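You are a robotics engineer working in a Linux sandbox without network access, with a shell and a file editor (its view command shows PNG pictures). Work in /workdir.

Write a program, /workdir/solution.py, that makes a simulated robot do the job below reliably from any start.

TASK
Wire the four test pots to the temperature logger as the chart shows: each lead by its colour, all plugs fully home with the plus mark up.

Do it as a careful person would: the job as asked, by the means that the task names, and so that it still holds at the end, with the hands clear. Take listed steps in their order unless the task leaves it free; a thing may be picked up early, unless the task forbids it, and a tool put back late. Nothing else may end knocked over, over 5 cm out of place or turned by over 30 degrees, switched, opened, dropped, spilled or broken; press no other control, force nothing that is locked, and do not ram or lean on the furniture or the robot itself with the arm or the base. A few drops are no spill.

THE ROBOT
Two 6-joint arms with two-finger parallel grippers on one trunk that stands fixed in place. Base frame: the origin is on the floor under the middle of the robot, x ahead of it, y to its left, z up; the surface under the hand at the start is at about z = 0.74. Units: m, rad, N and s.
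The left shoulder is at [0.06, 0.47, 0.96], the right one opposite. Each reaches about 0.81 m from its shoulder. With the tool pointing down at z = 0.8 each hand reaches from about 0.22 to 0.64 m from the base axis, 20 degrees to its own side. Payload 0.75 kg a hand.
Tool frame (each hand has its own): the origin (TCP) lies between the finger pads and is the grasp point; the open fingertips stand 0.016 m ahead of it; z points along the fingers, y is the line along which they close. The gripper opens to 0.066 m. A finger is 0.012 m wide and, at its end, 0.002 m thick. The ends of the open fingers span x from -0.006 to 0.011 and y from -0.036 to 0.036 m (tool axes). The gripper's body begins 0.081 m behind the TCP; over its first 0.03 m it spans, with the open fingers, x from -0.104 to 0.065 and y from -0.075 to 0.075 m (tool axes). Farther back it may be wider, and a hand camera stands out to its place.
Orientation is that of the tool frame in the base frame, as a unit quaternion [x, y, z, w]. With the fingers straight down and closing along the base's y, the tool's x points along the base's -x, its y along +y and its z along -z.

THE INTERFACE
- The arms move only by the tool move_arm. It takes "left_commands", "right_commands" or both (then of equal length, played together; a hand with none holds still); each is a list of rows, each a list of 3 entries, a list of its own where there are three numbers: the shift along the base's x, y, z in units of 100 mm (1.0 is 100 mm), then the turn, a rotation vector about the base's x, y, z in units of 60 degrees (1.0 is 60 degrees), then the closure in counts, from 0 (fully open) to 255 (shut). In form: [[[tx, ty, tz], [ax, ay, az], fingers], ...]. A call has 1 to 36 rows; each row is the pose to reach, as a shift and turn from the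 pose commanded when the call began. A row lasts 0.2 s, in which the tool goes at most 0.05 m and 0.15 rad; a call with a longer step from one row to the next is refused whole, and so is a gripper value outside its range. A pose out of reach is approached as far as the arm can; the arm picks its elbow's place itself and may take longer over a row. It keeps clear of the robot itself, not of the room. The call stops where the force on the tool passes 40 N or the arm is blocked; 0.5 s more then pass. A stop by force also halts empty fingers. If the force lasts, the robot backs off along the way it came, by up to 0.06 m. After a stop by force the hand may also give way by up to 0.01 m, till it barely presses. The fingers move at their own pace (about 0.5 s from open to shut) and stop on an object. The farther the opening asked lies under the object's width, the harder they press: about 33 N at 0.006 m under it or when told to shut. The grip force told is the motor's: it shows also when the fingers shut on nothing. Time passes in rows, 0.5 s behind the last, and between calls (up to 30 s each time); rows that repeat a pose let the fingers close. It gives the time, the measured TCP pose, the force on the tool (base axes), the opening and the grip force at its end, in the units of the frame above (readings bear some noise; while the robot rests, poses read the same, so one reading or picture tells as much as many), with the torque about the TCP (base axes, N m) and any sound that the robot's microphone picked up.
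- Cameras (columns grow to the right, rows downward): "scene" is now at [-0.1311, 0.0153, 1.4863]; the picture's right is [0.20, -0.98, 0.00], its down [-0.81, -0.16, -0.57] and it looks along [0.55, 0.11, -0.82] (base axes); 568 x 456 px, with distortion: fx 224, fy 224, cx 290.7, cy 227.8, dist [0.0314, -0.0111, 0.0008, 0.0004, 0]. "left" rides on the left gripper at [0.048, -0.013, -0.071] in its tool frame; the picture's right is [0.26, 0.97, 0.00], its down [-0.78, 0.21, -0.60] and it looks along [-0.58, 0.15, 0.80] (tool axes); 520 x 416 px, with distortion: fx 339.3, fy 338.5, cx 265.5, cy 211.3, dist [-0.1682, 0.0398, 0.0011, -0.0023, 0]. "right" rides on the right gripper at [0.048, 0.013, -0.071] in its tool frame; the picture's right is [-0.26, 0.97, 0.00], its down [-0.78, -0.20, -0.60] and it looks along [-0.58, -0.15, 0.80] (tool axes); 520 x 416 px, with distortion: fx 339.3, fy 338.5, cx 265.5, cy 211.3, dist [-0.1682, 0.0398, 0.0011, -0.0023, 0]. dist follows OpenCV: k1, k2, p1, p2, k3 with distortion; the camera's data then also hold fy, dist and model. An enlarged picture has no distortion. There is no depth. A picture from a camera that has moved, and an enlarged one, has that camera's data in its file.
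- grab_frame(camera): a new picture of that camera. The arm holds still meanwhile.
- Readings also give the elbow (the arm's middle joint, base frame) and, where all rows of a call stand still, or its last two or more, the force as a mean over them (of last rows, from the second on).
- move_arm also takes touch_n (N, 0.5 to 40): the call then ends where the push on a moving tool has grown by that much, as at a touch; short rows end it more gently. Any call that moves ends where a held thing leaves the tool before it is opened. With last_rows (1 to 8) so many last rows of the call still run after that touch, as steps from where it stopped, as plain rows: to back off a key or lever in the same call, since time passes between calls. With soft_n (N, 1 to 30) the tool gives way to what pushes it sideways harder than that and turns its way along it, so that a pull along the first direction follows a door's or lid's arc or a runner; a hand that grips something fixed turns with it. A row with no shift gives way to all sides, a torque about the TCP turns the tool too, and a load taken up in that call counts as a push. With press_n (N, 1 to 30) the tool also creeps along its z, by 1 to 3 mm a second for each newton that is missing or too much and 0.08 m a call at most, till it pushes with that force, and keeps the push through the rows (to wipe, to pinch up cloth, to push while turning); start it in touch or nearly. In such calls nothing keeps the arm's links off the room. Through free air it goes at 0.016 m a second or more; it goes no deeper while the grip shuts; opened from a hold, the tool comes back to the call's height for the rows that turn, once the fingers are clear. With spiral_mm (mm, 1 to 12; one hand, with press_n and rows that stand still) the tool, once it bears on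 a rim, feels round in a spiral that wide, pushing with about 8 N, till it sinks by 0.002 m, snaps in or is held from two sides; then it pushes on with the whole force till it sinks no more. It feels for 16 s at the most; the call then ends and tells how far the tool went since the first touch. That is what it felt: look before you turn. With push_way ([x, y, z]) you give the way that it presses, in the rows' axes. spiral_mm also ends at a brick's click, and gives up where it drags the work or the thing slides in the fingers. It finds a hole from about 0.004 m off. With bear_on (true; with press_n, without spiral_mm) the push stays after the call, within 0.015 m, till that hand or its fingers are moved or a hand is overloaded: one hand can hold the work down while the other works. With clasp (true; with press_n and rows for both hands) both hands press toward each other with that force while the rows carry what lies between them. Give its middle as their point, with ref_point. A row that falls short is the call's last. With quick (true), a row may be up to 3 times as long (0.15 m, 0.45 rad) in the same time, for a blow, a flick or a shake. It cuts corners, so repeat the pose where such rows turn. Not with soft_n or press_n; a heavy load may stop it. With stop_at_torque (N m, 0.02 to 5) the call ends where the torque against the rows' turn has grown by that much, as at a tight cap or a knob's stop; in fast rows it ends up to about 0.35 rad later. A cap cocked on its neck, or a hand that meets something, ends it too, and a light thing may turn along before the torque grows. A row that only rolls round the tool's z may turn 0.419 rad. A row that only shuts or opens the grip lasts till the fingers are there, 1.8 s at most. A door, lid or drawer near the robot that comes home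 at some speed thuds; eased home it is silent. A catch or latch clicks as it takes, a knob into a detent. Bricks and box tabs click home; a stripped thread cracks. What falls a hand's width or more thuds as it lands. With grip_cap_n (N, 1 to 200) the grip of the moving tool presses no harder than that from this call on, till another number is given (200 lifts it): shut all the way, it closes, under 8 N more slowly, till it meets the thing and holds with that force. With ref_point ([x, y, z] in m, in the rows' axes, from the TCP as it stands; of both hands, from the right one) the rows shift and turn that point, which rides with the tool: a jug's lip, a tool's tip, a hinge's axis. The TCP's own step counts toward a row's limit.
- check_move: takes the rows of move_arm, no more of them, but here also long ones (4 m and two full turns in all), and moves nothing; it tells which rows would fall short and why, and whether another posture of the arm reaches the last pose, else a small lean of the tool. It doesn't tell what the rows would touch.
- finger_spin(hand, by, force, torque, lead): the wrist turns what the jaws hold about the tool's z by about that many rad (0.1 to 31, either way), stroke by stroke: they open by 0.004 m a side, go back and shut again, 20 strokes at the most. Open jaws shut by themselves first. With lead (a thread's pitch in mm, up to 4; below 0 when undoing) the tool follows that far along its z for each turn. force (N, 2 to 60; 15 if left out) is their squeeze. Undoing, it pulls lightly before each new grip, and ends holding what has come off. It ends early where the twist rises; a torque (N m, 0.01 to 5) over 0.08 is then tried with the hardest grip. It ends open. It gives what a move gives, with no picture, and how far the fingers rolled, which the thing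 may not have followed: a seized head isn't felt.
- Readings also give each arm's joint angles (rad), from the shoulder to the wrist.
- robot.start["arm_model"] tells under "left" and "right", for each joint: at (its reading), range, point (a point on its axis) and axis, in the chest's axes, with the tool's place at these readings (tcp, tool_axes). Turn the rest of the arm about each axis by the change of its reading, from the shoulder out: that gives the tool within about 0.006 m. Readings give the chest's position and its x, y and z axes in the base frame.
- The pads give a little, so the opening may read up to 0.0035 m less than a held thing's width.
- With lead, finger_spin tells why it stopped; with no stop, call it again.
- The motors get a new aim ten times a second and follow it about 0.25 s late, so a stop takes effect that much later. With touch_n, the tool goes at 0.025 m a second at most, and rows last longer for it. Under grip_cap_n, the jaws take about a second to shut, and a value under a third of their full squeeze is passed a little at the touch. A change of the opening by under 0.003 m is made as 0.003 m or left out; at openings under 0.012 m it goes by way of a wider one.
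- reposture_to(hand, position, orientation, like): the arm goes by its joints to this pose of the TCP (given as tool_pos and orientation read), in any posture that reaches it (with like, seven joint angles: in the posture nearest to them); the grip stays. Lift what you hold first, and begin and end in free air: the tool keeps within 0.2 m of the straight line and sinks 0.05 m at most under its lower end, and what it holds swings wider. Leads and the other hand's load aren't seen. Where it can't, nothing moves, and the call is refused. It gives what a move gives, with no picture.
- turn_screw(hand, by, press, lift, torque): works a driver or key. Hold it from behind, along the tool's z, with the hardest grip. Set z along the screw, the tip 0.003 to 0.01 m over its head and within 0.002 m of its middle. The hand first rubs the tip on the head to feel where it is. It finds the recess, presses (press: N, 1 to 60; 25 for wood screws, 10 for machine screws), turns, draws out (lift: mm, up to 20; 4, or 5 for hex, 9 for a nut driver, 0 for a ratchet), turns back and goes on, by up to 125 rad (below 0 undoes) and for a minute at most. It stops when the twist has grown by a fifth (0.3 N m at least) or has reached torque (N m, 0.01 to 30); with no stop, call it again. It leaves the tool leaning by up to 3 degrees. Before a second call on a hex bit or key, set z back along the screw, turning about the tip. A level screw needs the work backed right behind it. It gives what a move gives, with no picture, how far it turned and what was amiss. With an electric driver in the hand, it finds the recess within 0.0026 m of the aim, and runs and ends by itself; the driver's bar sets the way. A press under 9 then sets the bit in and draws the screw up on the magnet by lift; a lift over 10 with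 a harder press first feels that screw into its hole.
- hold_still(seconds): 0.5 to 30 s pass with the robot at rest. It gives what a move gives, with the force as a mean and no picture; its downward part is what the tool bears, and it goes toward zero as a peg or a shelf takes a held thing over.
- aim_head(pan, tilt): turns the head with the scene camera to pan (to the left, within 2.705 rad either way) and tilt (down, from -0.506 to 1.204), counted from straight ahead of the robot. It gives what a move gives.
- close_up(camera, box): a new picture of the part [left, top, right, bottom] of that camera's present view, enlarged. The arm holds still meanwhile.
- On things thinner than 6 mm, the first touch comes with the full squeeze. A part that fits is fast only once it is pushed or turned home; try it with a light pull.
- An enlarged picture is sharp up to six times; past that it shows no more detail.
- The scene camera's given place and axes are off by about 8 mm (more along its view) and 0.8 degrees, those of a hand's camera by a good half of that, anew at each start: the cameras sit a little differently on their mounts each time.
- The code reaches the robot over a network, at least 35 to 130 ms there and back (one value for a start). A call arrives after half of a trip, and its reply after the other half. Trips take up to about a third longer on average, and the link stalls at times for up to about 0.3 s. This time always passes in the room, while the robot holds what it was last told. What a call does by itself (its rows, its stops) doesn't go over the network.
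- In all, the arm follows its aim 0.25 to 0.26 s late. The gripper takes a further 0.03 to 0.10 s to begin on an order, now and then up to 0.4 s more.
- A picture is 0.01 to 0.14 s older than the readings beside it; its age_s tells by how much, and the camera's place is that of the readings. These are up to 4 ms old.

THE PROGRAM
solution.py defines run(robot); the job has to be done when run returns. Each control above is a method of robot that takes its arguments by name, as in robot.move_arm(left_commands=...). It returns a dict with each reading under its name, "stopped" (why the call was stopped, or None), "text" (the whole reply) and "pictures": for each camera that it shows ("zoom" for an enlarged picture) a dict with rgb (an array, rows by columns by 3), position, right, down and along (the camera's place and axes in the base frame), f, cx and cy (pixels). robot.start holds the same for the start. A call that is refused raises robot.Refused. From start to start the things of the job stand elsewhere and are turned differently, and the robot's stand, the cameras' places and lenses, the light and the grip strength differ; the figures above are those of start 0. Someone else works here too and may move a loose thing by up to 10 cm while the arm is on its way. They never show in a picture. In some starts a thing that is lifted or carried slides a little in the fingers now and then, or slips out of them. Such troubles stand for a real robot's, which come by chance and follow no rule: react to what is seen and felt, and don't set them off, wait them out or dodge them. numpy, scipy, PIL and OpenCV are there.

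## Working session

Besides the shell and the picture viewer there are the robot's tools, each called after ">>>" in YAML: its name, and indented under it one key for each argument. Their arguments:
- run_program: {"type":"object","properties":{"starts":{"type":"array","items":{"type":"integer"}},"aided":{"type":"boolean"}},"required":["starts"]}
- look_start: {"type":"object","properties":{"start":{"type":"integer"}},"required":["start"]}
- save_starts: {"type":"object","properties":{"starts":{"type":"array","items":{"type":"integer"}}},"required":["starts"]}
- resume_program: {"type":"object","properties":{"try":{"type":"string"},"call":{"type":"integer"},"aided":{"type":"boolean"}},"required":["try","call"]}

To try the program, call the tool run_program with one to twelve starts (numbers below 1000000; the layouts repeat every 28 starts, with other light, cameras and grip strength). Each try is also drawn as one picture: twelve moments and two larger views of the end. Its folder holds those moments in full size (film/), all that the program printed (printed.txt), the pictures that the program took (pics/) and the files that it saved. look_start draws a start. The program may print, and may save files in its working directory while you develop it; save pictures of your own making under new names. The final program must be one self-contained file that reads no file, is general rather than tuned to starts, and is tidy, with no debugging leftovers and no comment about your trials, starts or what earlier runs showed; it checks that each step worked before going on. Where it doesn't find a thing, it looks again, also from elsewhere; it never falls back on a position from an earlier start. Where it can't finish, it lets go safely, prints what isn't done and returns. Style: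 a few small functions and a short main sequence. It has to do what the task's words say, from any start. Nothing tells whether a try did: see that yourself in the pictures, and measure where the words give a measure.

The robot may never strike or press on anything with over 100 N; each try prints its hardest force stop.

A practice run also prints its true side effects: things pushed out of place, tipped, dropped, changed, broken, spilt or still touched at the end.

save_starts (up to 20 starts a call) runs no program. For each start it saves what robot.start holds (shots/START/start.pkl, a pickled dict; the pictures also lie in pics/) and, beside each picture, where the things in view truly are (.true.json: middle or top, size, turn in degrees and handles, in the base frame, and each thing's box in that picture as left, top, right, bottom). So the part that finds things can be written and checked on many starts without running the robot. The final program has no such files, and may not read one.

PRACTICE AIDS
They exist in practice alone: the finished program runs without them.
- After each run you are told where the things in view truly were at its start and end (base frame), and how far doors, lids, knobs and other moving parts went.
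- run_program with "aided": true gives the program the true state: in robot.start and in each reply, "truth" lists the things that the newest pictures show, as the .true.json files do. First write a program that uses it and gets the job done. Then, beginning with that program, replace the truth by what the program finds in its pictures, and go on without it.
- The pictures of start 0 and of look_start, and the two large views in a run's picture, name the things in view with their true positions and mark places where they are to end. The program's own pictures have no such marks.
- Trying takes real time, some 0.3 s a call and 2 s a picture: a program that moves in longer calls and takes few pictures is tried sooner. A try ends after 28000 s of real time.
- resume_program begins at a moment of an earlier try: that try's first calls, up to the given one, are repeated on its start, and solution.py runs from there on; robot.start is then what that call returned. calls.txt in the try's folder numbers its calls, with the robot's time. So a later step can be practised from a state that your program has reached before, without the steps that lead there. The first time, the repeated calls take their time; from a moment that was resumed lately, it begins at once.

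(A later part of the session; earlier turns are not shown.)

>>> run_program:
  starts: [504,505,506,507,508,509,510,511,512,513]

```text
start 504: the program ran to its end; ended at 813 s after 591 calls; force stops 0; side effects: none; picture: runs/043_start504/film.png
truly, at the start (base frame, m): yellow lead middle [0.346, 0.286, 0.742]; yellow plug middle [0.456, 0.306, 0.746], turned -98.0 degrees; yellow plug middle [0.446, 0.237, 0.746], turned -98.0 degrees; green lead middle [0.266, -0.255, 0.742]; green plug middle [0.352, -0.184, 0.746], turned -69.0 degrees; green plug middle [0.378, -0.249, 0.746], turned -69.0 degrees; orange lead middle [0.263, 0.395, 0.743]; orange plug middle [0.344, 0.465, 0.746], turned -60.0 degrees; orange plug middle [0.355, 0.433, 0.746], turned -52.0 degrees; purple lead middle [0.365, 0.081, 0.742]; purple plug middle [0.476, 0.094, 0.746], turned -102.0 degrees; purple plug middle [0.462, 0.026, 0.746], turned -102.0 degrees
truly, at the end (base frame, m): yellow lead middle [0.42, 0.221, 0.754]; yellow plug middle [0.512, 0.39, 0.78], turned -90.0 degrees; yellow plug middle [0.512, 0.055, 0.78], turned -91.0 degrees; green lead middle [0.405, 0.214, 0.755]; green plug middle [0.512, 0.275, 0.78], turned -91.0 degrees; green plug middle [0.512, 0.155, 0.78], turned -91.0 degrees; orange lead middle [0.405, -0.052, 0.756]; orange plug middle [0.512, 0.006, 0.78], turned -91.0 degrees; orange plug middle [0.512, -0.115, 0.78], turned -89.0 degrees; purple lead middle [0.421, -0.06, 0.754]; purple plug middle [0.512, 0.106, 0.78], turned -92.0 degrees; purple plug middle [0.512, -0.23, 0.78], turned -90.0 degrees
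all eight plugs are home

start 505: the program ran to its end; ended at 787 s after 599 calls; force stops 0; side effects: none; picture: runs/043_start505/film.png
truly, at the start (base frame, m): yellow lead middle [0.281, 0.156, 0.742]; yellow plug middle [0.392, 0.154, 0.746], turned -109.0 degrees; yellow plug middle [0.369, 0.088, 0.746], turned -109.0 degrees; green lead middle [0.252, -0.281, 0.742]; green plug middle [0.339, -0.211, 0.746], turned -70.0 degrees; green plug middle [0.364, -0.276, 0.746], turned -70.0 degrees; orange lead middle [0.234, 0.322, 0.74]; orange plug middle [0.34, 0.358, 0.746], turned -89.0 degrees; orange plug middle [0.341, 0.288, 0.746], turned -89.0 degrees; purple lead middle [0.359, -0.112, 0.742]; purple plug middle [0.445, -0.086, 0.746], turned -65.0 degrees; purple plug middle [0.475, -0.15, 0.746], turned -65.0 degrees
truly, at the end (base frame, m): yellow lead middle [0.42, 0.172, 0.754]; yellow plug middle [0.512, 0.34, 0.78], turned -90.0 degrees; yellow plug middle [0.512, 0.006, 0.78], turned -91.0 degrees; green lead middle [0.406, 0.166, 0.756]; green plug middle [0.512, 0.225, 0.78], turned -90.0 degrees; green plug middle [0.512, 0.105, 0.78], turned -91.0 degrees; orange lead middle [0.404, -0.105, 0.756]; orange plug middle [0.512, -0.045, 0.78], turned -91.0 degrees; orange plug middle [0.511, -0.165, 0.78], turned -91.0 degrees; purple lead middle [0.417, -0.106, 0.756]; purple plug middle [0.512, 0.055, 0.78], turned -91.0 degrees; purple plug middle [0.512, -0.28, 0.78], turned -91.0 degrees
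all eight plugs are home

start 506: the program ran to its end; ended at 777 s after 575 calls; force stops 0; side effects: none; picture: runs/043_start506/film.png
truly, at the start (base frame, m): yellow lead middle [0.321, 0.152, 0.742]; yellow plug middle [0.424, 0.196, 0.746], turned -85.0 degrees; yellow plug middle [0.43, 0.126, 0.746], turned -85.0 degrees; green lead middle [0.301, -0.284, 0.743]; green plug middle [0.413, -0.288, 0.746], turned -110.0 degrees; green plug middle [0.389, -0.353, 0.746], turned -110.0 degrees; orange lead middle [0.254, 0.356, 0.742]; orange plug middle [0.365, 0.351, 0.746], turned -111.0 degrees; orange plug middle [0.34, 0.285, 0.746], turned -111.0 degrees; purple lead middle [0.343, -0.147, 0.743]; purple plug middle [0.432, -0.079, 0.746], turned -72.0 degrees; purple plug middle [0.454, -0.146, 0.746], turned -72.0 degrees
truly, at the end (base frame, m): yellow lead middle [0.42, 0.171, 0.754]; yellow plug middle [0.512, 0.34, 0.78], turned -90.0 degrees; yellow plug middle [0.512, 0.005, 0.78], turned -90.0 degrees; green lead middle [0.405, 0.163, 0.755]; green plug middle [0.511, 0.225, 0.78], turned -90.0 degrees; green plug middle [0.512, 0.105, 0.78], turned -90.0 degrees; orange lead middle [0.405, -0.105, 0.756]; orange plug middle [0.512, -0.045, 0.78], turned -91.0 degrees; orange plug middle [0.512, -0.165, 0.78], turned -90.0 degrees; purple lead middle [0.42, -0.111, 0.754]; purple plug middle [0.512, 0.055, 0.78], turned -90.0 degrees; purple plug middle [0.511, -0.281, 0.78], turned -89.0 degrees
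all eight plugs are home

start 507: the program ran to its end; ended at 910 s after 659 calls; force stops 3, the hardest at 40 N; side effects: none; picture: runs/043_start507/film.png
truly, at the start (base frame, m): yellow lead middle [0.382, 0.254, 0.743]; yellow plug middle [0.492, 0.28, 0.746], turned -95.0 degrees; yellow plug middle [0.481, 0.211, 0.746], turned -91.0 degrees; green lead middle [0.278, -0.241, 0.742]; green plug middle [0.383, -0.201, 0.746], turned -88.0 degrees; green plug middle [0.385, -0.271, 0.746], turned -88.0 degrees; orange lead middle [0.35, 0.36, 0.743]; orange plug middle [0.427, 0.435, 0.746], turned -66.0 degrees; orange plug middle [0.466, 0.373, 0.747], turned -67.0 degrees; purple lead middle [0.32, -0.047, 0.742]; purple plug middle [0.43, -0.068, 0.746], turned -119.0 degrees; purple plug middle [0.396, -0.129, 0.746], turned -119.0 degrees
truly, at the end (base frame, m): yellow lead middle [0.42, 0.172, 0.754]; yellow plug middle [0.512, 0.341, 0.78], turned -91.0 degrees; yellow plug middle [0.512, 0.006, 0.78], turned -90.0 degrees; green lead middle [0.405, 0.167, 0.755]; green plug middle [0.511, 0.226, 0.78], turned -90.0 degrees; green plug middle [0.512, 0.106, 0.78], turned -90.0 degrees; orange lead middle [0.405, -0.107, 0.755]; orange plug middle [0.512, -0.045, 0.78], turned -90.0 degrees; orange plug middle [0.512, -0.165, 0.78], turned -90.0 degrees; purple lead middle [0.42, -0.109, 0.754]; purple plug middle [0.512, 0.055, 0.78], turned -90.0 degrees; purple plug middle [0.512, -0.28, 0.78], turned -90.0 degrees
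trying again: the fingers did not close on the green plug's sides
all eight plugs are home

start 508: the program ran to its end; ended at 820 s after 588 calls; force stops 2, the hardest at 40 N; side effects: none; picture: runs/043_start508/film.png
truly, at the start (base frame, m): yellow lead middle [0.353, 0.098, 0.743]; yellow plug middle [0.462, 0.12, 0.746], turned -97.0 degrees; yellow plug middle [0.454, 0.05, 0.746], turned -98.0 degrees; green lead middle [0.261, -0.271, 0.742]; green plug middle [0.362, -0.223, 0.746], turned -83.0 degrees; green plug middle [0.37, -0.293, 0.746], turned -83.0 degrees; orange lead middle [0.248, 0.368, 0.742]; orange plug middle [0.359, 0.37, 0.746], turned -107.0 degrees; orange plug middle [0.338, 0.304, 0.746], turned -107.0 degrees; purple lead middle [0.328, -0.051, 0.743]; purple plug middle [0.439, -0.037, 0.746], turned -101.0 degrees; purple plug middle [0.426, -0.106, 0.746], turned -101.0 degrees
truly, at the end (base frame, m): yellow lead middle [0.419, 0.171, 0.754]; yellow plug middle [0.512, 0.34, 0.78], turned -90.0 degrees; yellow plug middle [0.512, 0.006, 0.78], turned -91.0 degrees; green lead middle [0.405, 0.164, 0.755]; green plug middle [0.512, 0.226, 0.78], turned -90.0 degrees; green plug middle [0.512, 0.106, 0.78], turned -90.0 degrees; orange lead middle [0.405, -0.104, 0.756]; orange plug middle [0.512, -0.044, 0.78], turned -91.0 degrees; orange plug middle [0.512, -0.165, 0.78], turned -90.0 degrees; purple lead middle [0.42, -0.11, 0.754]; purple plug middle [0.512, 0.056, 0.78], turned -90.0 degrees; purple plug middle [0.512, -0.28, 0.78], turned -90.0 degrees
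all eight plugs are home

start 509: the program ran to its end; ended at 917 s after 698 calls; force stops 0; side effects: none; picture: runs/043_start509/film.png
truly, at the start (base frame, m): yellow lead middle [0.345, 0.069, 0.744]; yellow plug middle [0.455, 0.09, 0.746], turned -99.0 degrees; yellow plug middle [0.444, 0.02, 0.746], turned -94.0 degrees; green lead middle [0.292, -0.332, 0.742]; green plug middle [0.393, -0.285, 0.746], turned -84.0 degrees; green plug middle [0.401, -0.354, 0.746], turned -84.0 degrees; orange lead middle [0.318, 0.273, 0.742]; orange plug middle [0.426, 0.303, 0.746], turned -92.0 degrees; orange plug middle [0.423, 0.233, 0.746], turned -92.0 degrees; purple lead middle [0.287, -0.051, 0.742]; purple plug middle [0.399, -0.069, 0.746], turned -117.0 degrees; purple plug middle [0.367, -0.131, 0.746], turned -116.0 degrees
truly, at the end (base frame, m): yellow lead middle [0.42, 0.171, 0.754]; yellow plug middle [0.512, 0.34, 0.78], turned -90.0 degrees; yellow plug middle [0.512, 0.005, 0.78], turned -90.0 degrees; green lead middle [0.405, 0.166, 0.755]; green plug middle [0.512, 0.225, 0.78], turned -90.0 degrees; green plug middle [0.512, 0.105, 0.78], turned -90.0 degrees; orange lead middle [0.405, -0.106, 0.756]; orange plug middle [0.512, -0.045, 0.78], turned -90.0 degrees; orange plug middle [0.512, -0.165, 0.78], turned -90.0 degrees; purple lead middle [0.42, -0.11, 0.754]; purple plug middle [0.512, 0.055, 0.78], turned -90.0 degrees; purple plug middle [0.512, -0.28, 0.78], turned -90.0 degrees
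trying again: the fingers did not close on the orange plug's sides
all eight plugs are home

start 510: the program ran to its end; ended at 850 s after 610 calls; force stops 0; side effects: none; picture: runs/043_start510/film.png
truly, at the start (base frame, m): yellow lead middle [0.31, 0.157, 0.744]; yellow plug middle [0.422, 0.167, 0.746], turned -103.0 degrees; yellow plug middle [0.406, 0.099, 0.746], turned -104.0 degrees; green lead middle [0.304, -0.376, 0.742]; green plug middle [0.391, -0.306, 0.746], turned -70.0 degrees; green plug middle [0.415, -0.372, 0.746], turned -70.0 degrees; orange lead middle [0.342, 0.303, 0.742]; orange plug middle [0.454, 0.292, 0.746], turned -114.0 degrees; orange plug middle [0.425, 0.228, 0.746], turned -114.0 degrees; purple lead middle [0.32, -0.18, 0.742]; purple plug middle [0.414, -0.121, 0.746], turned -76.0 degrees; purple plug middle [0.431, -0.189, 0.746], turned -76.0 degrees; wiring chart middle [0.784, -0.048, 0.903], turned -87.0 degrees
truly, at the end (base frame, m): yellow lead middle [0.419, 0.172, 0.753]; yellow plug middle [0.512, 0.34, 0.78], turned -90.0 degrees; yellow plug middle [0.512, 0.006, 0.78], turned -92.0 degrees; green lead middle [0.405, 0.162, 0.755]; green plug middle [0.512, 0.225, 0.78], turned -90.0 degrees; green plug middle [0.512, 0.105, 0.78], turned -90.0 degrees; orange lead middle [0.405, -0.106, 0.756]; orange plug middle [0.512, -0.045, 0.78], turned -90.0 degrees; orange plug middle [0.512, -0.165, 0.78], turned -90.0 degrees; purple lead middle [0.42, -0.11, 0.754]; purple plug middle [0.512, 0.055, 0.78], turned -90.0 degrees; purple plug middle [0.512, -0.28, 0.78], turned -89.0 degrees
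all eight plugs are home

start 511: the program ran to its end; ended at 860 s after 613 calls; force stops 0; side effects: none; picture: runs/043_start511/film.png
truly, at the start (base frame, m): yellow lead middle [0.339, 0.0, 0.743]; yellow plug middle [0.401, 0.092, 0.746], turned -55.0 degrees; yellow plug middle [0.449, 0.039, 0.746], turned -55.0 degrees; green lead middle [0.324, -0.336, 0.742]; green plug middle [0.392, -0.248, 0.746], turned -56.0 degrees; green plug middle [0.431, -0.306, 0.746], turned -56.0 degrees; orange lead middle [0.383, 0.266, 0.742]; orange plug middle [0.459, 0.348, 0.746], turned -61.0 degrees; orange plug middle [0.492, 0.286, 0.746], turned -61.0 degrees; purple lead middle [0.376, -0.104, 0.743]; purple plug middle [0.486, -0.068, 0.746], turned -86.0 degrees; purple plug middle [0.48, -0.135, 0.746], turned -88.0 degrees
truly, at the end (base frame, m): yellow lead middle [0.42, 0.174, 0.754]; yellow plug middle [0.512, 0.34, 0.78], turned -90.0 degrees; yellow plug middle [0.512, 0.005, 0.78], turned -90.0 degrees; green lead middle [0.405, 0.166, 0.755]; green plug middle [0.512, 0.225, 0.78], turned -90.0 degrees; green plug middle [0.512, 0.105, 0.78], turned -90.0 degrees; orange lead middle [0.405, -0.103, 0.755]; orange plug middle [0.512, -0.045, 0.78], turned -90.0 degrees; orange plug middle [0.512, -0.165, 0.78], turned -90.0 degrees; purple lead middle [0.42, -0.11, 0.754]; purple plug middle [0.512, 0.055, 0.78], turned -91.0 degrees; purple plug middle [0.512, -0.28, 0.78], turned -90.0 degrees
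all eight plugs are home

start 512: the program ran to its end; ended at 880 s after 654 calls; force stops 0; side effects: none; picture: runs/043_start512/film.png
truly, at the start (base frame, m): yellow lead middle [0.335, 0.161, 0.742]; yellow plug middle [0.445, 0.186, 0.746], turned -97.0 degrees; yellow plug middle [0.436, 0.116, 0.746], turned -97.0 degrees; green lead middle [0.372, -0.164, 0.742]; green plug middle [0.478, -0.196, 0.746], turned -125.0 degrees; green plug middle [0.438, -0.253, 0.746], turned -125.0 degrees; orange lead middle [0.257, 0.318, 0.742]; orange plug middle [0.365, 0.346, 0.746], turned -94.0 degrees; orange plug middle [0.361, 0.276, 0.746], turned -94.0 degrees; purple lead middle [0.301, -0.005, 0.743]; purple plug middle [0.406, 0.037, 0.746], turned -87.0 degrees; purple plug middle [0.409, -0.033, 0.746], turned -88.0 degrees
truly, at the end (base frame, m): yellow lead middle [0.42, 0.172, 0.754]; yellow plug middle [0.512, 0.34, 0.78], turned -91.0 degrees; yellow plug middle [0.512, 0.006, 0.78], turned -91.0 degrees; green lead middle [0.405, 0.163, 0.755]; green plug middle [0.512, 0.225, 0.78], turned -91.0 degrees; green plug middle [0.512, 0.105, 0.78], turned -90.0 degrees; orange lead middle [0.405, -0.105, 0.756]; orange plug middle [0.512, -0.045, 0.78], turned -90.0 degrees; orange plug middle [0.512, -0.165, 0.78], turned -90.0 degrees; purple lead middle [0.42, -0.11, 0.754]; purple plug middle [0.512, 0.055, 0.78], turned -91.0 degrees; purple plug middle [0.512, -0.28, 0.78], turned -90.0 degrees
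all eight plugs are home

start 513: the program ran to its end; ended at 930 s after 665 calls; force stops 0; side effects: none; picture: runs/043_start513/film.png
truly, at the start (base frame, m): yellow lead middle [0.283, 0.196, 0.743]; yellow plug middle [0.392, 0.221, 0.747], turned -95.0 degrees; yellow plug middle [0.385, 0.151, 0.746], turned -95.0 degrees; green lead middle [0.371, -0.392, 0.742]; green plug middle [0.438, -0.303, 0.746], turned -55.0 degrees; green plug middle [0.478, -0.36, 0.746], turned -55.0 degrees; orange lead middle [0.319, 0.346, 0.743]; orange plug middle [0.411, 0.409, 0.746], turned -74.0 degrees; orange plug middle [0.431, 0.342, 0.746], turned -74.0 degrees; purple lead middle [0.269, -0.051, 0.742]; purple plug middle [0.38, -0.04, 0.746], turned -102.0 degrees; purple plug middle [0.365, -0.108, 0.746], turned -102.0 degrees
truly, at the end (base frame, m): yellow lead middle [0.419, 0.175, 0.754]; yellow plug middle [0.512, 0.34, 0.78], turned -90.0 degrees; yellow plug middle [0.511, 0.005, 0.78], turned -90.0 degrees; green lead middle [0.405, 0.166, 0.756]; green plug middle [0.512, 0.225, 0.78], turned -90.0 degrees; green plug middle [0.512, 0.105, 0.78], turned -90.0 degrees; orange lead middle [0.405, -0.105, 0.756]; orange plug middle [0.512, -0.045, 0.78], turned -91.0 degrees; orange plug middle [0.512, -0.165, 0.78], turned -90.0 degrees; purple lead middle [0.42, -0.111, 0.754]; purple plug middle [0.512, 0.055, 0.78], turned -90.0 degrees; purple plug middle [0.512, -0.28, 0.78], turned -90.0 degrees
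all eight plugs are home
```

View /workdir/runs/043_start507/film.png

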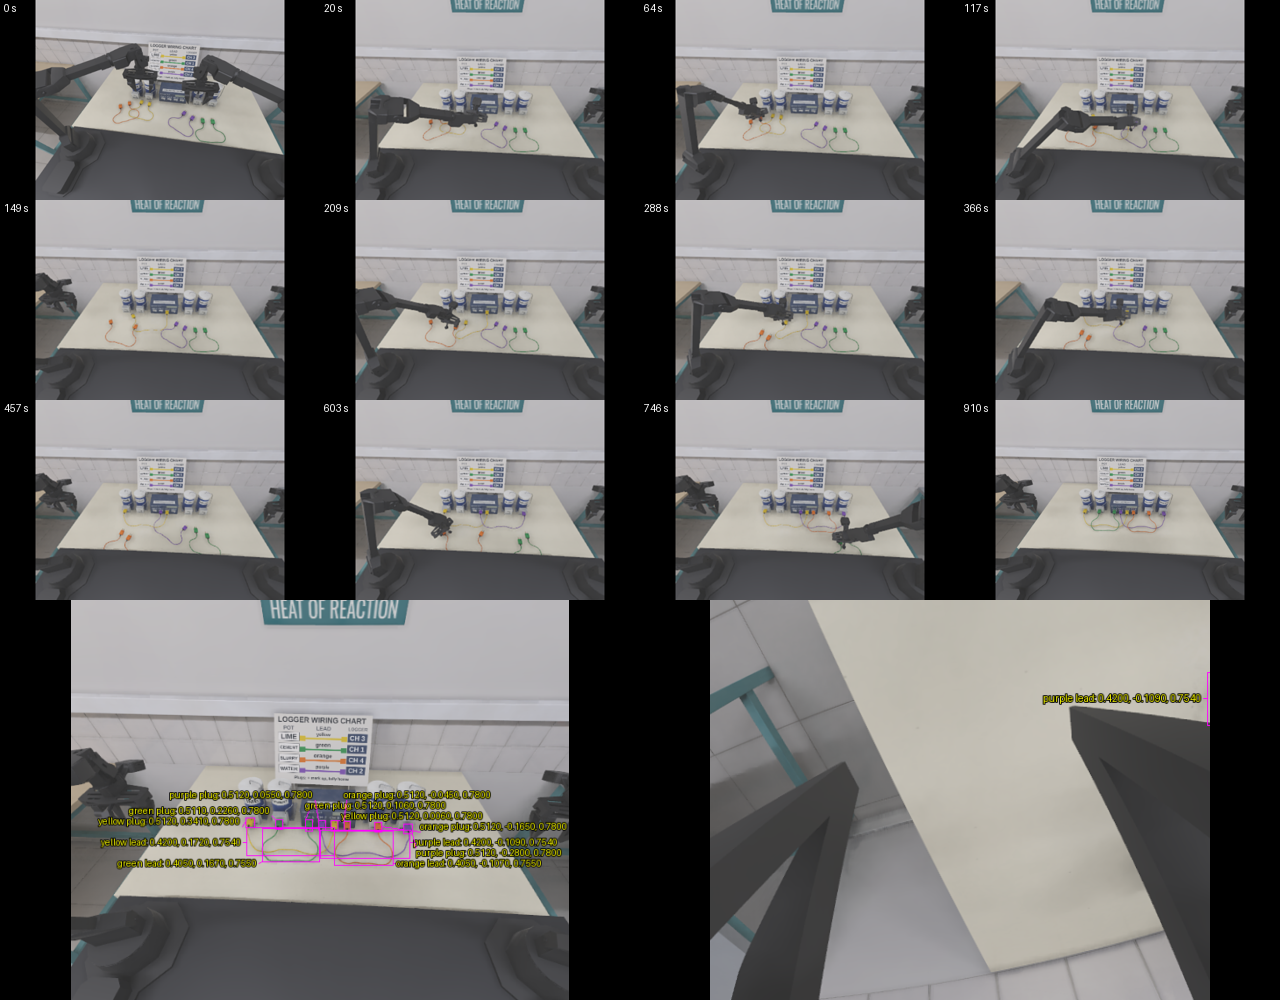

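>>> run_program:
  starts: [514,515,516,517,518,519,520,521,522]

```text
start 514: the program ran to its end; ended at 1052 s after 697 calls; force stops 1, the hardest at 40 N; side effects: none; picture: runs/044_start514/film.png
truly, at the start (base frame, m): yellow lead middle [0.331, 0.071, 0.743]; yellow plug middle [0.414, 0.147, 0.746], turned -66.0 degrees; yellow plug middle [0.442, 0.083, 0.746], turned -66.0 degrees; green lead middle [0.257, -0.274, 0.742]; green plug middle [0.358, -0.225, 0.746], turned -83.0 degrees; green plug middle [0.366, -0.295, 0.746], turned -83.0 degrees; orange lead middle [0.313, 0.401, 0.742]; orange plug middle [0.424, 0.416, 0.746], turned -101.0 degrees; orange plug middle [0.411, 0.348, 0.746], turned -101.0 degrees; purple lead middle [0.308, -0.008, 0.743]; purple plug middle [0.415, 0.024, 0.747], turned -91.0 degrees; purple plug middle [0.414, -0.046, 0.746], turned -91.0 degrees
truly, at the end (base frame, m): yellow lead middle [0.419, 0.176, 0.754]; yellow plug middle [0.512, 0.34, 0.78], turned -91.0 degrees; yellow plug middle [0.512, 0.006, 0.78], turned -91.0 degrees; green lead middle [0.405, 0.166, 0.755]; green plug middle [0.512, 0.226, 0.78], turned -91.0 degrees; green plug middle [0.512, 0.105, 0.78], turned -90.0 degrees; orange lead middle [0.403, -0.103, 0.756]; orange plug middle [0.512, -0.045, 0.78], turned -90.0 degrees; orange plug middle [0.511, -0.165, 0.78], turned -90.0 degrees; purple lead middle [0.42, -0.111, 0.753]; purple plug middle [0.512, 0.055, 0.78], turned -90.0 degrees; purple plug middle [0.512, -0.28, 0.78], turned -90.0 degrees
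all eight plugs are home

start 515: the program ran to its end; ended at 961 s after 662 calls; force stops 0; side effects: none; picture: runs/044_start515/film.png
truly, at the start (base frame, m): yellow lead middle [0.331, 0.1, 0.745]; yellow plug middle [0.449, 0.112, 0.746], turned -99.0 degrees; yellow plug middle [0.424, 0.044, 0.747], turned -103.0 degrees; green lead middle [0.334, -0.26, 0.742]; green plug middle [0.4, -0.17, 0.746], turned -55.0 degrees; green plug middle [0.44, -0.228, 0.746], turned -55.0 degrees; orange lead middle [0.316, 0.236, 0.742]; orange plug middle [0.404, 0.304, 0.746], turned -71.0 degrees; orange plug middle [0.429, 0.238, 0.746], turned -70.0 degrees; purple lead middle [0.35, -0.047, 0.742]; purple plug middle [0.452, -0.004, 0.746], turned -87.0 degrees; purple plug middle [0.459, -0.074, 0.746], turned -85.0 degrees
truly, at the end (base frame, m): yellow lead middle [0.42, 0.171, 0.754]; yellow plug middle [0.512, 0.34, 0.78], turned -90.0 degrees; yellow plug middle [0.512, 0.006, 0.78], turned -91.0 degrees; green lead middle [0.405, 0.166, 0.756]; green plug middle [0.512, 0.225, 0.78], turned -90.0 degrees; green plug middle [0.512, 0.106, 0.78], turned -90.0 degrees; orange lead middle [0.405, -0.106, 0.756]; orange plug middle [0.512, -0.045, 0.78], turned -91.0 degrees; orange plug middle [0.512, -0.165, 0.78], turned -90.0 degrees; purple lead middle [0.42, -0.11, 0.753]; purple plug middle [0.512, 0.056, 0.78], turned -91.0 degrees; purple plug middle [0.512, -0.28, 0.78], turned -90.0 degrees
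all eight plugs are home

start 516: the program ran to its end; ended at 802 s after 574 calls; force stops 0; side effects: none; picture: runs/044_start516/film.png
truly, at the start (base frame, m): yellow lead middle [0.258, 0.158, 0.744]; yellow plug middle [0.363, 0.192, 0.746], turned -88.0 degrees; yellow plug middle [0.364, 0.122, 0.746], turned -89.0 degrees; green lead middle [0.263, -0.296, 0.742]; green plug middle [0.344, -0.22, 0.746], turned -65.0 degrees; green plug middle [0.373, -0.284, 0.746], turned -65.0 degrees; orange lead middle [0.23, 0.335, 0.739]; orange plug middle [0.335, 0.364, 0.746], turned -92.0 degrees; orange plug middle [0.337, 0.288, 0.746], turned -94.0 degrees; purple lead middle [0.344, -0.052, 0.742]; purple plug middle [0.455, -0.061, 0.746], turned -113.0 degrees; purple plug middle [0.428, -0.126, 0.746], turned -113.0 degrees
truly, at the end (base frame, m): yellow lead middle [0.419, 0.176, 0.754]; yellow plug middle [0.512, 0.34, 0.78], turned -90.0 degrees; yellow plug middle [0.512, 0.006, 0.78], turned -92.0 degrees; green lead middle [0.405, 0.168, 0.756]; green plug middle [0.512, 0.225, 0.78], turned -90.0 degrees; green plug middle [0.512, 0.106, 0.78], turned -92.0 degrees; orange lead middle [0.404, -0.106, 0.756]; orange plug middle [0.512, -0.045, 0.78], turned -90.0 degrees; orange plug middle [0.512, -0.165, 0.78], turned -90.0 degrees; purple lead middle [0.42, -0.11, 0.754]; purple plug middle [0.512, 0.056, 0.78], turned -91.0 degrees; purple plug middle [0.512, -0.28, 0.78], turned -89.0 degrees
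all eight plugs are home

start 517: the program ran to its end; ended at 1047 s after 700 calls; force stops 0; side effects: none; picture: runs/044_start517/film.png
truly, at the start (base frame, m): yellow lead middle [0.322, 0.278, 0.744]; yellow plug middle [0.434, 0.254, 0.746], turned -115.0 degrees; yellow plug middle [0.395, 0.197, 0.746], turned -123.0 degrees; green lead middle [0.264, -0.228, 0.742]; green plug middle [0.372, -0.253, 0.746], turned -121.0 degrees; green plug middle [0.336, -0.312, 0.746], turned -121.0 degrees; orange lead middle [0.344, 0.451, 0.743]; orange plug middle [0.456, 0.465, 0.746], turned -102.0 degrees; orange plug middle [0.436, 0.394, 0.746], turned -98.0 degrees; purple lead middle [0.31, -0.123, 0.742]; purple plug middle [0.422, -0.117, 0.746], turned -105.0 degrees; purple plug middle [0.404, -0.184, 0.746], turned -105.0 degrees; wiring chart middle [0.796, 0.129, 0.903], turned -97.0 degrees
truly, at the end (base frame, m): yellow lead middle [0.42, 0.172, 0.754]; yellow plug middle [0.512, 0.34, 0.78], turned -91.0 degrees; yellow plug middle [0.512, 0.006, 0.78], turned -91.0 degrees; green lead middle [0.404, 0.166, 0.755]; green plug middle [0.512, 0.225, 0.78], turned -91.0 degrees; green plug middle [0.511, 0.105, 0.78], turned -90.0 degrees; orange lead middle [0.404, -0.102, 0.755]; orange plug middle [0.512, -0.045, 0.78], turned -90.0 degrees; orange plug middle [0.512, -0.165, 0.78], turned -90.0 degrees; purple lead middle [0.42, -0.109, 0.754]; purple plug middle [0.512, 0.056, 0.78], turned -91.0 degrees; purple plug middle [0.512, -0.28, 0.78], turned -90.0 degrees
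trying again: the fingers did not close on the green plug's sides
all eight plugs are home

start 518: the program ran to its end; ended at 1008 s after 703 calls; force stops 0; side effects: none; picture: runs/044_start518/film.png
truly, at the start (base frame, m): yellow lead middle [0.297, 0.155, 0.744]; yellow plug middle [0.403, 0.188, 0.746], turned -91.0 degrees; yellow plug middle [0.402, 0.119, 0.747], turned -92.0 degrees; green lead middle [0.317, -0.308, 0.742]; green plug middle [0.42, -0.265, 0.746], turned -86.0 degrees; green plug middle [0.425, -0.335, 0.746], turned -86.0 degrees; orange lead middle [0.367, 0.494, 0.742]; orange plug middle [0.475, 0.465, 0.746], turned -123.0 degrees; orange plug middle [0.437, 0.407, 0.746], turned -123.0 degrees; purple lead middle [0.324, 0.007, 0.742]; purple plug middle [0.433, 0.03, 0.746], turned -96.0 degrees; purple plug middle [0.426, -0.039, 0.746], turned -96.0 degrees
truly, at the end (base frame, m): yellow lead middle [0.419, 0.176, 0.754]; yellow plug middle [0.512, 0.34, 0.78], turned -90.0 degrees; yellow plug middle [0.512, 0.005, 0.78], turned -91.0 degrees; green lead middle [0.405, 0.164, 0.756]; green plug middle [0.512, 0.226, 0.78], turned -92.0 degrees; green plug middle [0.512, 0.106, 0.78], turned -91.0 degrees; orange lead middle [0.404, -0.105, 0.756]; orange plug middle [0.511, -0.045, 0.78], turned -89.0 degrees; orange plug middle [0.512, -0.165, 0.78], turned -90.0 degrees; purple lead middle [0.421, -0.111, 0.754]; purple plug middle [0.512, 0.055, 0.78], turned -90.0 degrees; purple plug middle [0.512, -0.28, 0.78], turned -90.0 degrees
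trying again: the left arm stopped in row 1 (left hand): the arm was blocked; the commanded pose is now the measured one
all eight plugs are home

start 519: the program ran to its end; ended at 959 s after 661 calls; force stops 0; side effects: none; picture: runs/044_start519/film.png
truly, at the start (base frame, m): yellow lead middle [0.255, 0.041, 0.743]; yellow plug middle [0.332, 0.123, 0.746], turned -62.0 degrees; yellow plug middle [0.375, 0.048, 0.747], turned -69.0 degrees; green lead middle [0.347, -0.275, 0.742]; green plug middle [0.448, -0.228, 0.746], turned -83.0 degrees; green plug middle [0.456, -0.297, 0.746], turned -83.0 degrees; orange lead middle [0.361, 0.343, 0.742]; orange plug middle [0.469, 0.37, 0.746], turned -94.0 degrees; orange plug middle [0.464, 0.301, 0.746], turned -94.0 degrees; purple lead middle [0.304, -0.072, 0.742]; purple plug middle [0.406, -0.026, 0.746], turned -84.0 degrees; purple plug middle [0.413, -0.095, 0.746], turned -84.0 degrees
truly, at the end (base frame, m): yellow lead middle [0.42, 0.172, 0.754]; yellow plug middle [0.512, 0.341, 0.78], turned -91.0 degrees; yellow plug middle [0.512, 0.005, 0.78], turned -90.0 degrees; green lead middle [0.405, 0.163, 0.755]; green plug middle [0.512, 0.226, 0.78], turned -91.0 degrees; green plug middle [0.512, 0.105, 0.78], turned -90.0 degrees; orange lead middle [0.405, -0.106, 0.755]; orange plug middle [0.512, -0.045, 0.78], turned -91.0 degrees; orange plug middle [0.512, -0.165, 0.78], turned -89.0 degrees; purple lead middle [0.42, -0.11, 0.754]; purple plug middle [0.512, 0.055, 0.78], turned -90.0 degrees; purple plug middle [0.512, -0.28, 0.78], turned -89.0 degrees
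all eight plugs are home

start 520: the program ran to its end; ended at 879 s after 614 calls; force stops 0; side effects: none; picture: runs/044_start520/film.png
truly, at the start (base frame, m): yellow lead middle [0.295, 0.184, 0.742]; yellow plug middle [0.403, 0.209, 0.746], turned -95.0 degrees; yellow plug middle [0.397, 0.14, 0.746], turned -95.0 degrees; green lead middle [0.322, -0.377, 0.742]; green plug middle [0.41, -0.327, 0.746], turned -81.0 degrees; green plug middle [0.443, -0.386, 0.746], turned -80.0 degrees; orange lead middle [0.301, 0.378, 0.742]; orange plug middle [0.404, 0.421, 0.746], turned -86.0 degrees; orange plug middle [0.409, 0.351, 0.746], turned -86.0 degrees; purple lead middle [0.372, -0.219, 0.742]; purple plug middle [0.457, -0.152, 0.746], turned -69.0 degrees; purple plug middle [0.484, -0.214, 0.746], turned -73.0 degrees
truly, at the end (base frame, m): yellow lead middle [0.42, 0.172, 0.754]; yellow plug middle [0.512, 0.341, 0.78], turned -91.0 degrees; yellow plug middle [0.512, 0.005, 0.78], turned -90.0 degrees; green lead middle [0.406, 0.163, 0.755]; green plug middle [0.512, 0.226, 0.78], turned -92.0 degrees; green plug middle [0.512, 0.105, 0.78], turned -90.0 degrees; orange lead middle [0.405, -0.107, 0.756]; orange plug middle [0.512, -0.045, 0.78], turned -90.0 degrees; orange plug middle [0.512, -0.165, 0.78], turned -90.0 degrees; purple lead middle [0.42, -0.112, 0.754]; purple plug middle [0.512, 0.055, 0.78], turned -90.0 degrees; purple plug middle [0.512, -0.28, 0.78], turned -90.0 degrees
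all eight plugs are home

start 521: the program ran to its end; ended at 853 s after 615 calls; force stops 0; side effects: none; picture: runs/044_start521/film.png
truly, at the start (base frame, m): yellow lead middle [0.338, 0.21, 0.743]; yellow plug middle [0.403, 0.3, 0.746], turned -54.0 degrees; yellow plug middle [0.444, 0.243, 0.746], turned -54.0 degrees; green lead middle [0.355, -0.249, 0.742]; green plug middle [0.465, -0.228, 0.746], turned -98.0 degrees; green plug middle [0.455, -0.298, 0.746], turned -98.0 degrees; orange lead middle [0.313, 0.431, 0.742]; orange plug middle [0.424, 0.436, 0.746], turned -106.0 degrees; orange plug middle [0.405, 0.369, 0.746], turned -106.0 degrees; purple lead middle [0.364, 0.142, 0.743]; purple plug middle [0.474, 0.13, 0.746], turned -115.0 degrees; purple plug middle [0.445, 0.066, 0.746], turned -115.0 degrees
truly, at the end (base frame, m): yellow lead middle [0.42, 0.221, 0.754]; yellow plug middle [0.512, 0.39, 0.78], turned -91.0 degrees; yellow plug middle [0.512, 0.055, 0.78], turned -90.0 degrees; green lead middle [0.405, 0.212, 0.755]; green plug middle [0.512, 0.275, 0.78], turned -90.0 degrees; green plug middle [0.512, 0.155, 0.78], turned -90.0 degrees; orange lead middle [0.405, -0.051, 0.755]; orange plug middle [0.512, 0.006, 0.78], turned -91.0 degrees; orange plug middle [0.512, -0.115, 0.78], turned -90.0 degrees; purple lead middle [0.42, -0.059, 0.754]; purple plug middle [0.512, 0.105, 0.78], turned -90.0 degrees; purple plug middle [0.512, -0.23, 0.78], turned -90.0 degrees
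all eight plugs are home

start 522: the program ran to its end; ended at 1001 s after 703 calls; force stops 2, the hardest at 40 N; side effects: none; picture: runs/044_start522/film.png
truly, at the start (base frame, m): yellow lead middle [0.271, 0.189, 0.743]; yellow plug middle [0.381, 0.204, 0.747], turned -97.0 degrees; yellow plug middle [0.369, 0.137, 0.746], turned -99.0 degrees; green lead middle [0.26, -0.351, 0.742]; green plug middle [0.348, -0.282, 0.746], turned -70.0 degrees; green plug middle [0.371, -0.348, 0.746], turned -70.0 degrees; orange lead middle [0.294, 0.3, 0.743]; orange plug middle [0.4, 0.342, 0.746], turned -88.0 degrees; orange plug middle [0.402, 0.272, 0.746], turned -88.0 degrees; purple lead middle [0.29, 0.065, 0.745]; purple plug middle [0.409, 0.046, 0.746], turned -128.0 degrees; purple plug middle [0.366, -0.009, 0.746], turned -128.0 degrees; wiring chart middle [0.797, 0.13, 0.903], turned -93.0 degrees
truly, at the end (base frame, m): yellow lead middle [0.419, 0.176, 0.755]; yellow plug middle [0.512, 0.341, 0.78], turned -91.0 degrees; yellow plug middle [0.512, 0.006, 0.78], turned -91.0 degrees; green lead middle [0.405, 0.167, 0.756]; green plug middle [0.512, 0.226, 0.78], turned -91.0 degrees; green plug middle [0.512, 0.106, 0.78], turned -90.0 degrees; orange lead middle [0.405, -0.101, 0.755]; orange plug middle [0.512, -0.045, 0.78], turned -91.0 degrees; orange plug middle [0.512, -0.165, 0.78], turned -91.0 degrees; purple lead middle [0.419, -0.114, 0.754]; purple plug middle [0.512, 0.056, 0.78], turned -90.0 degrees; purple plug middle [0.512, -0.28, 0.78], turned -90.0 degrees
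trying again: the left arm stopped in row 2 (left hand): the force on the tool passed its limit at 40 N (the readings are from after the stop); the commanded pose is now the measured one
all eight plugs are home
```

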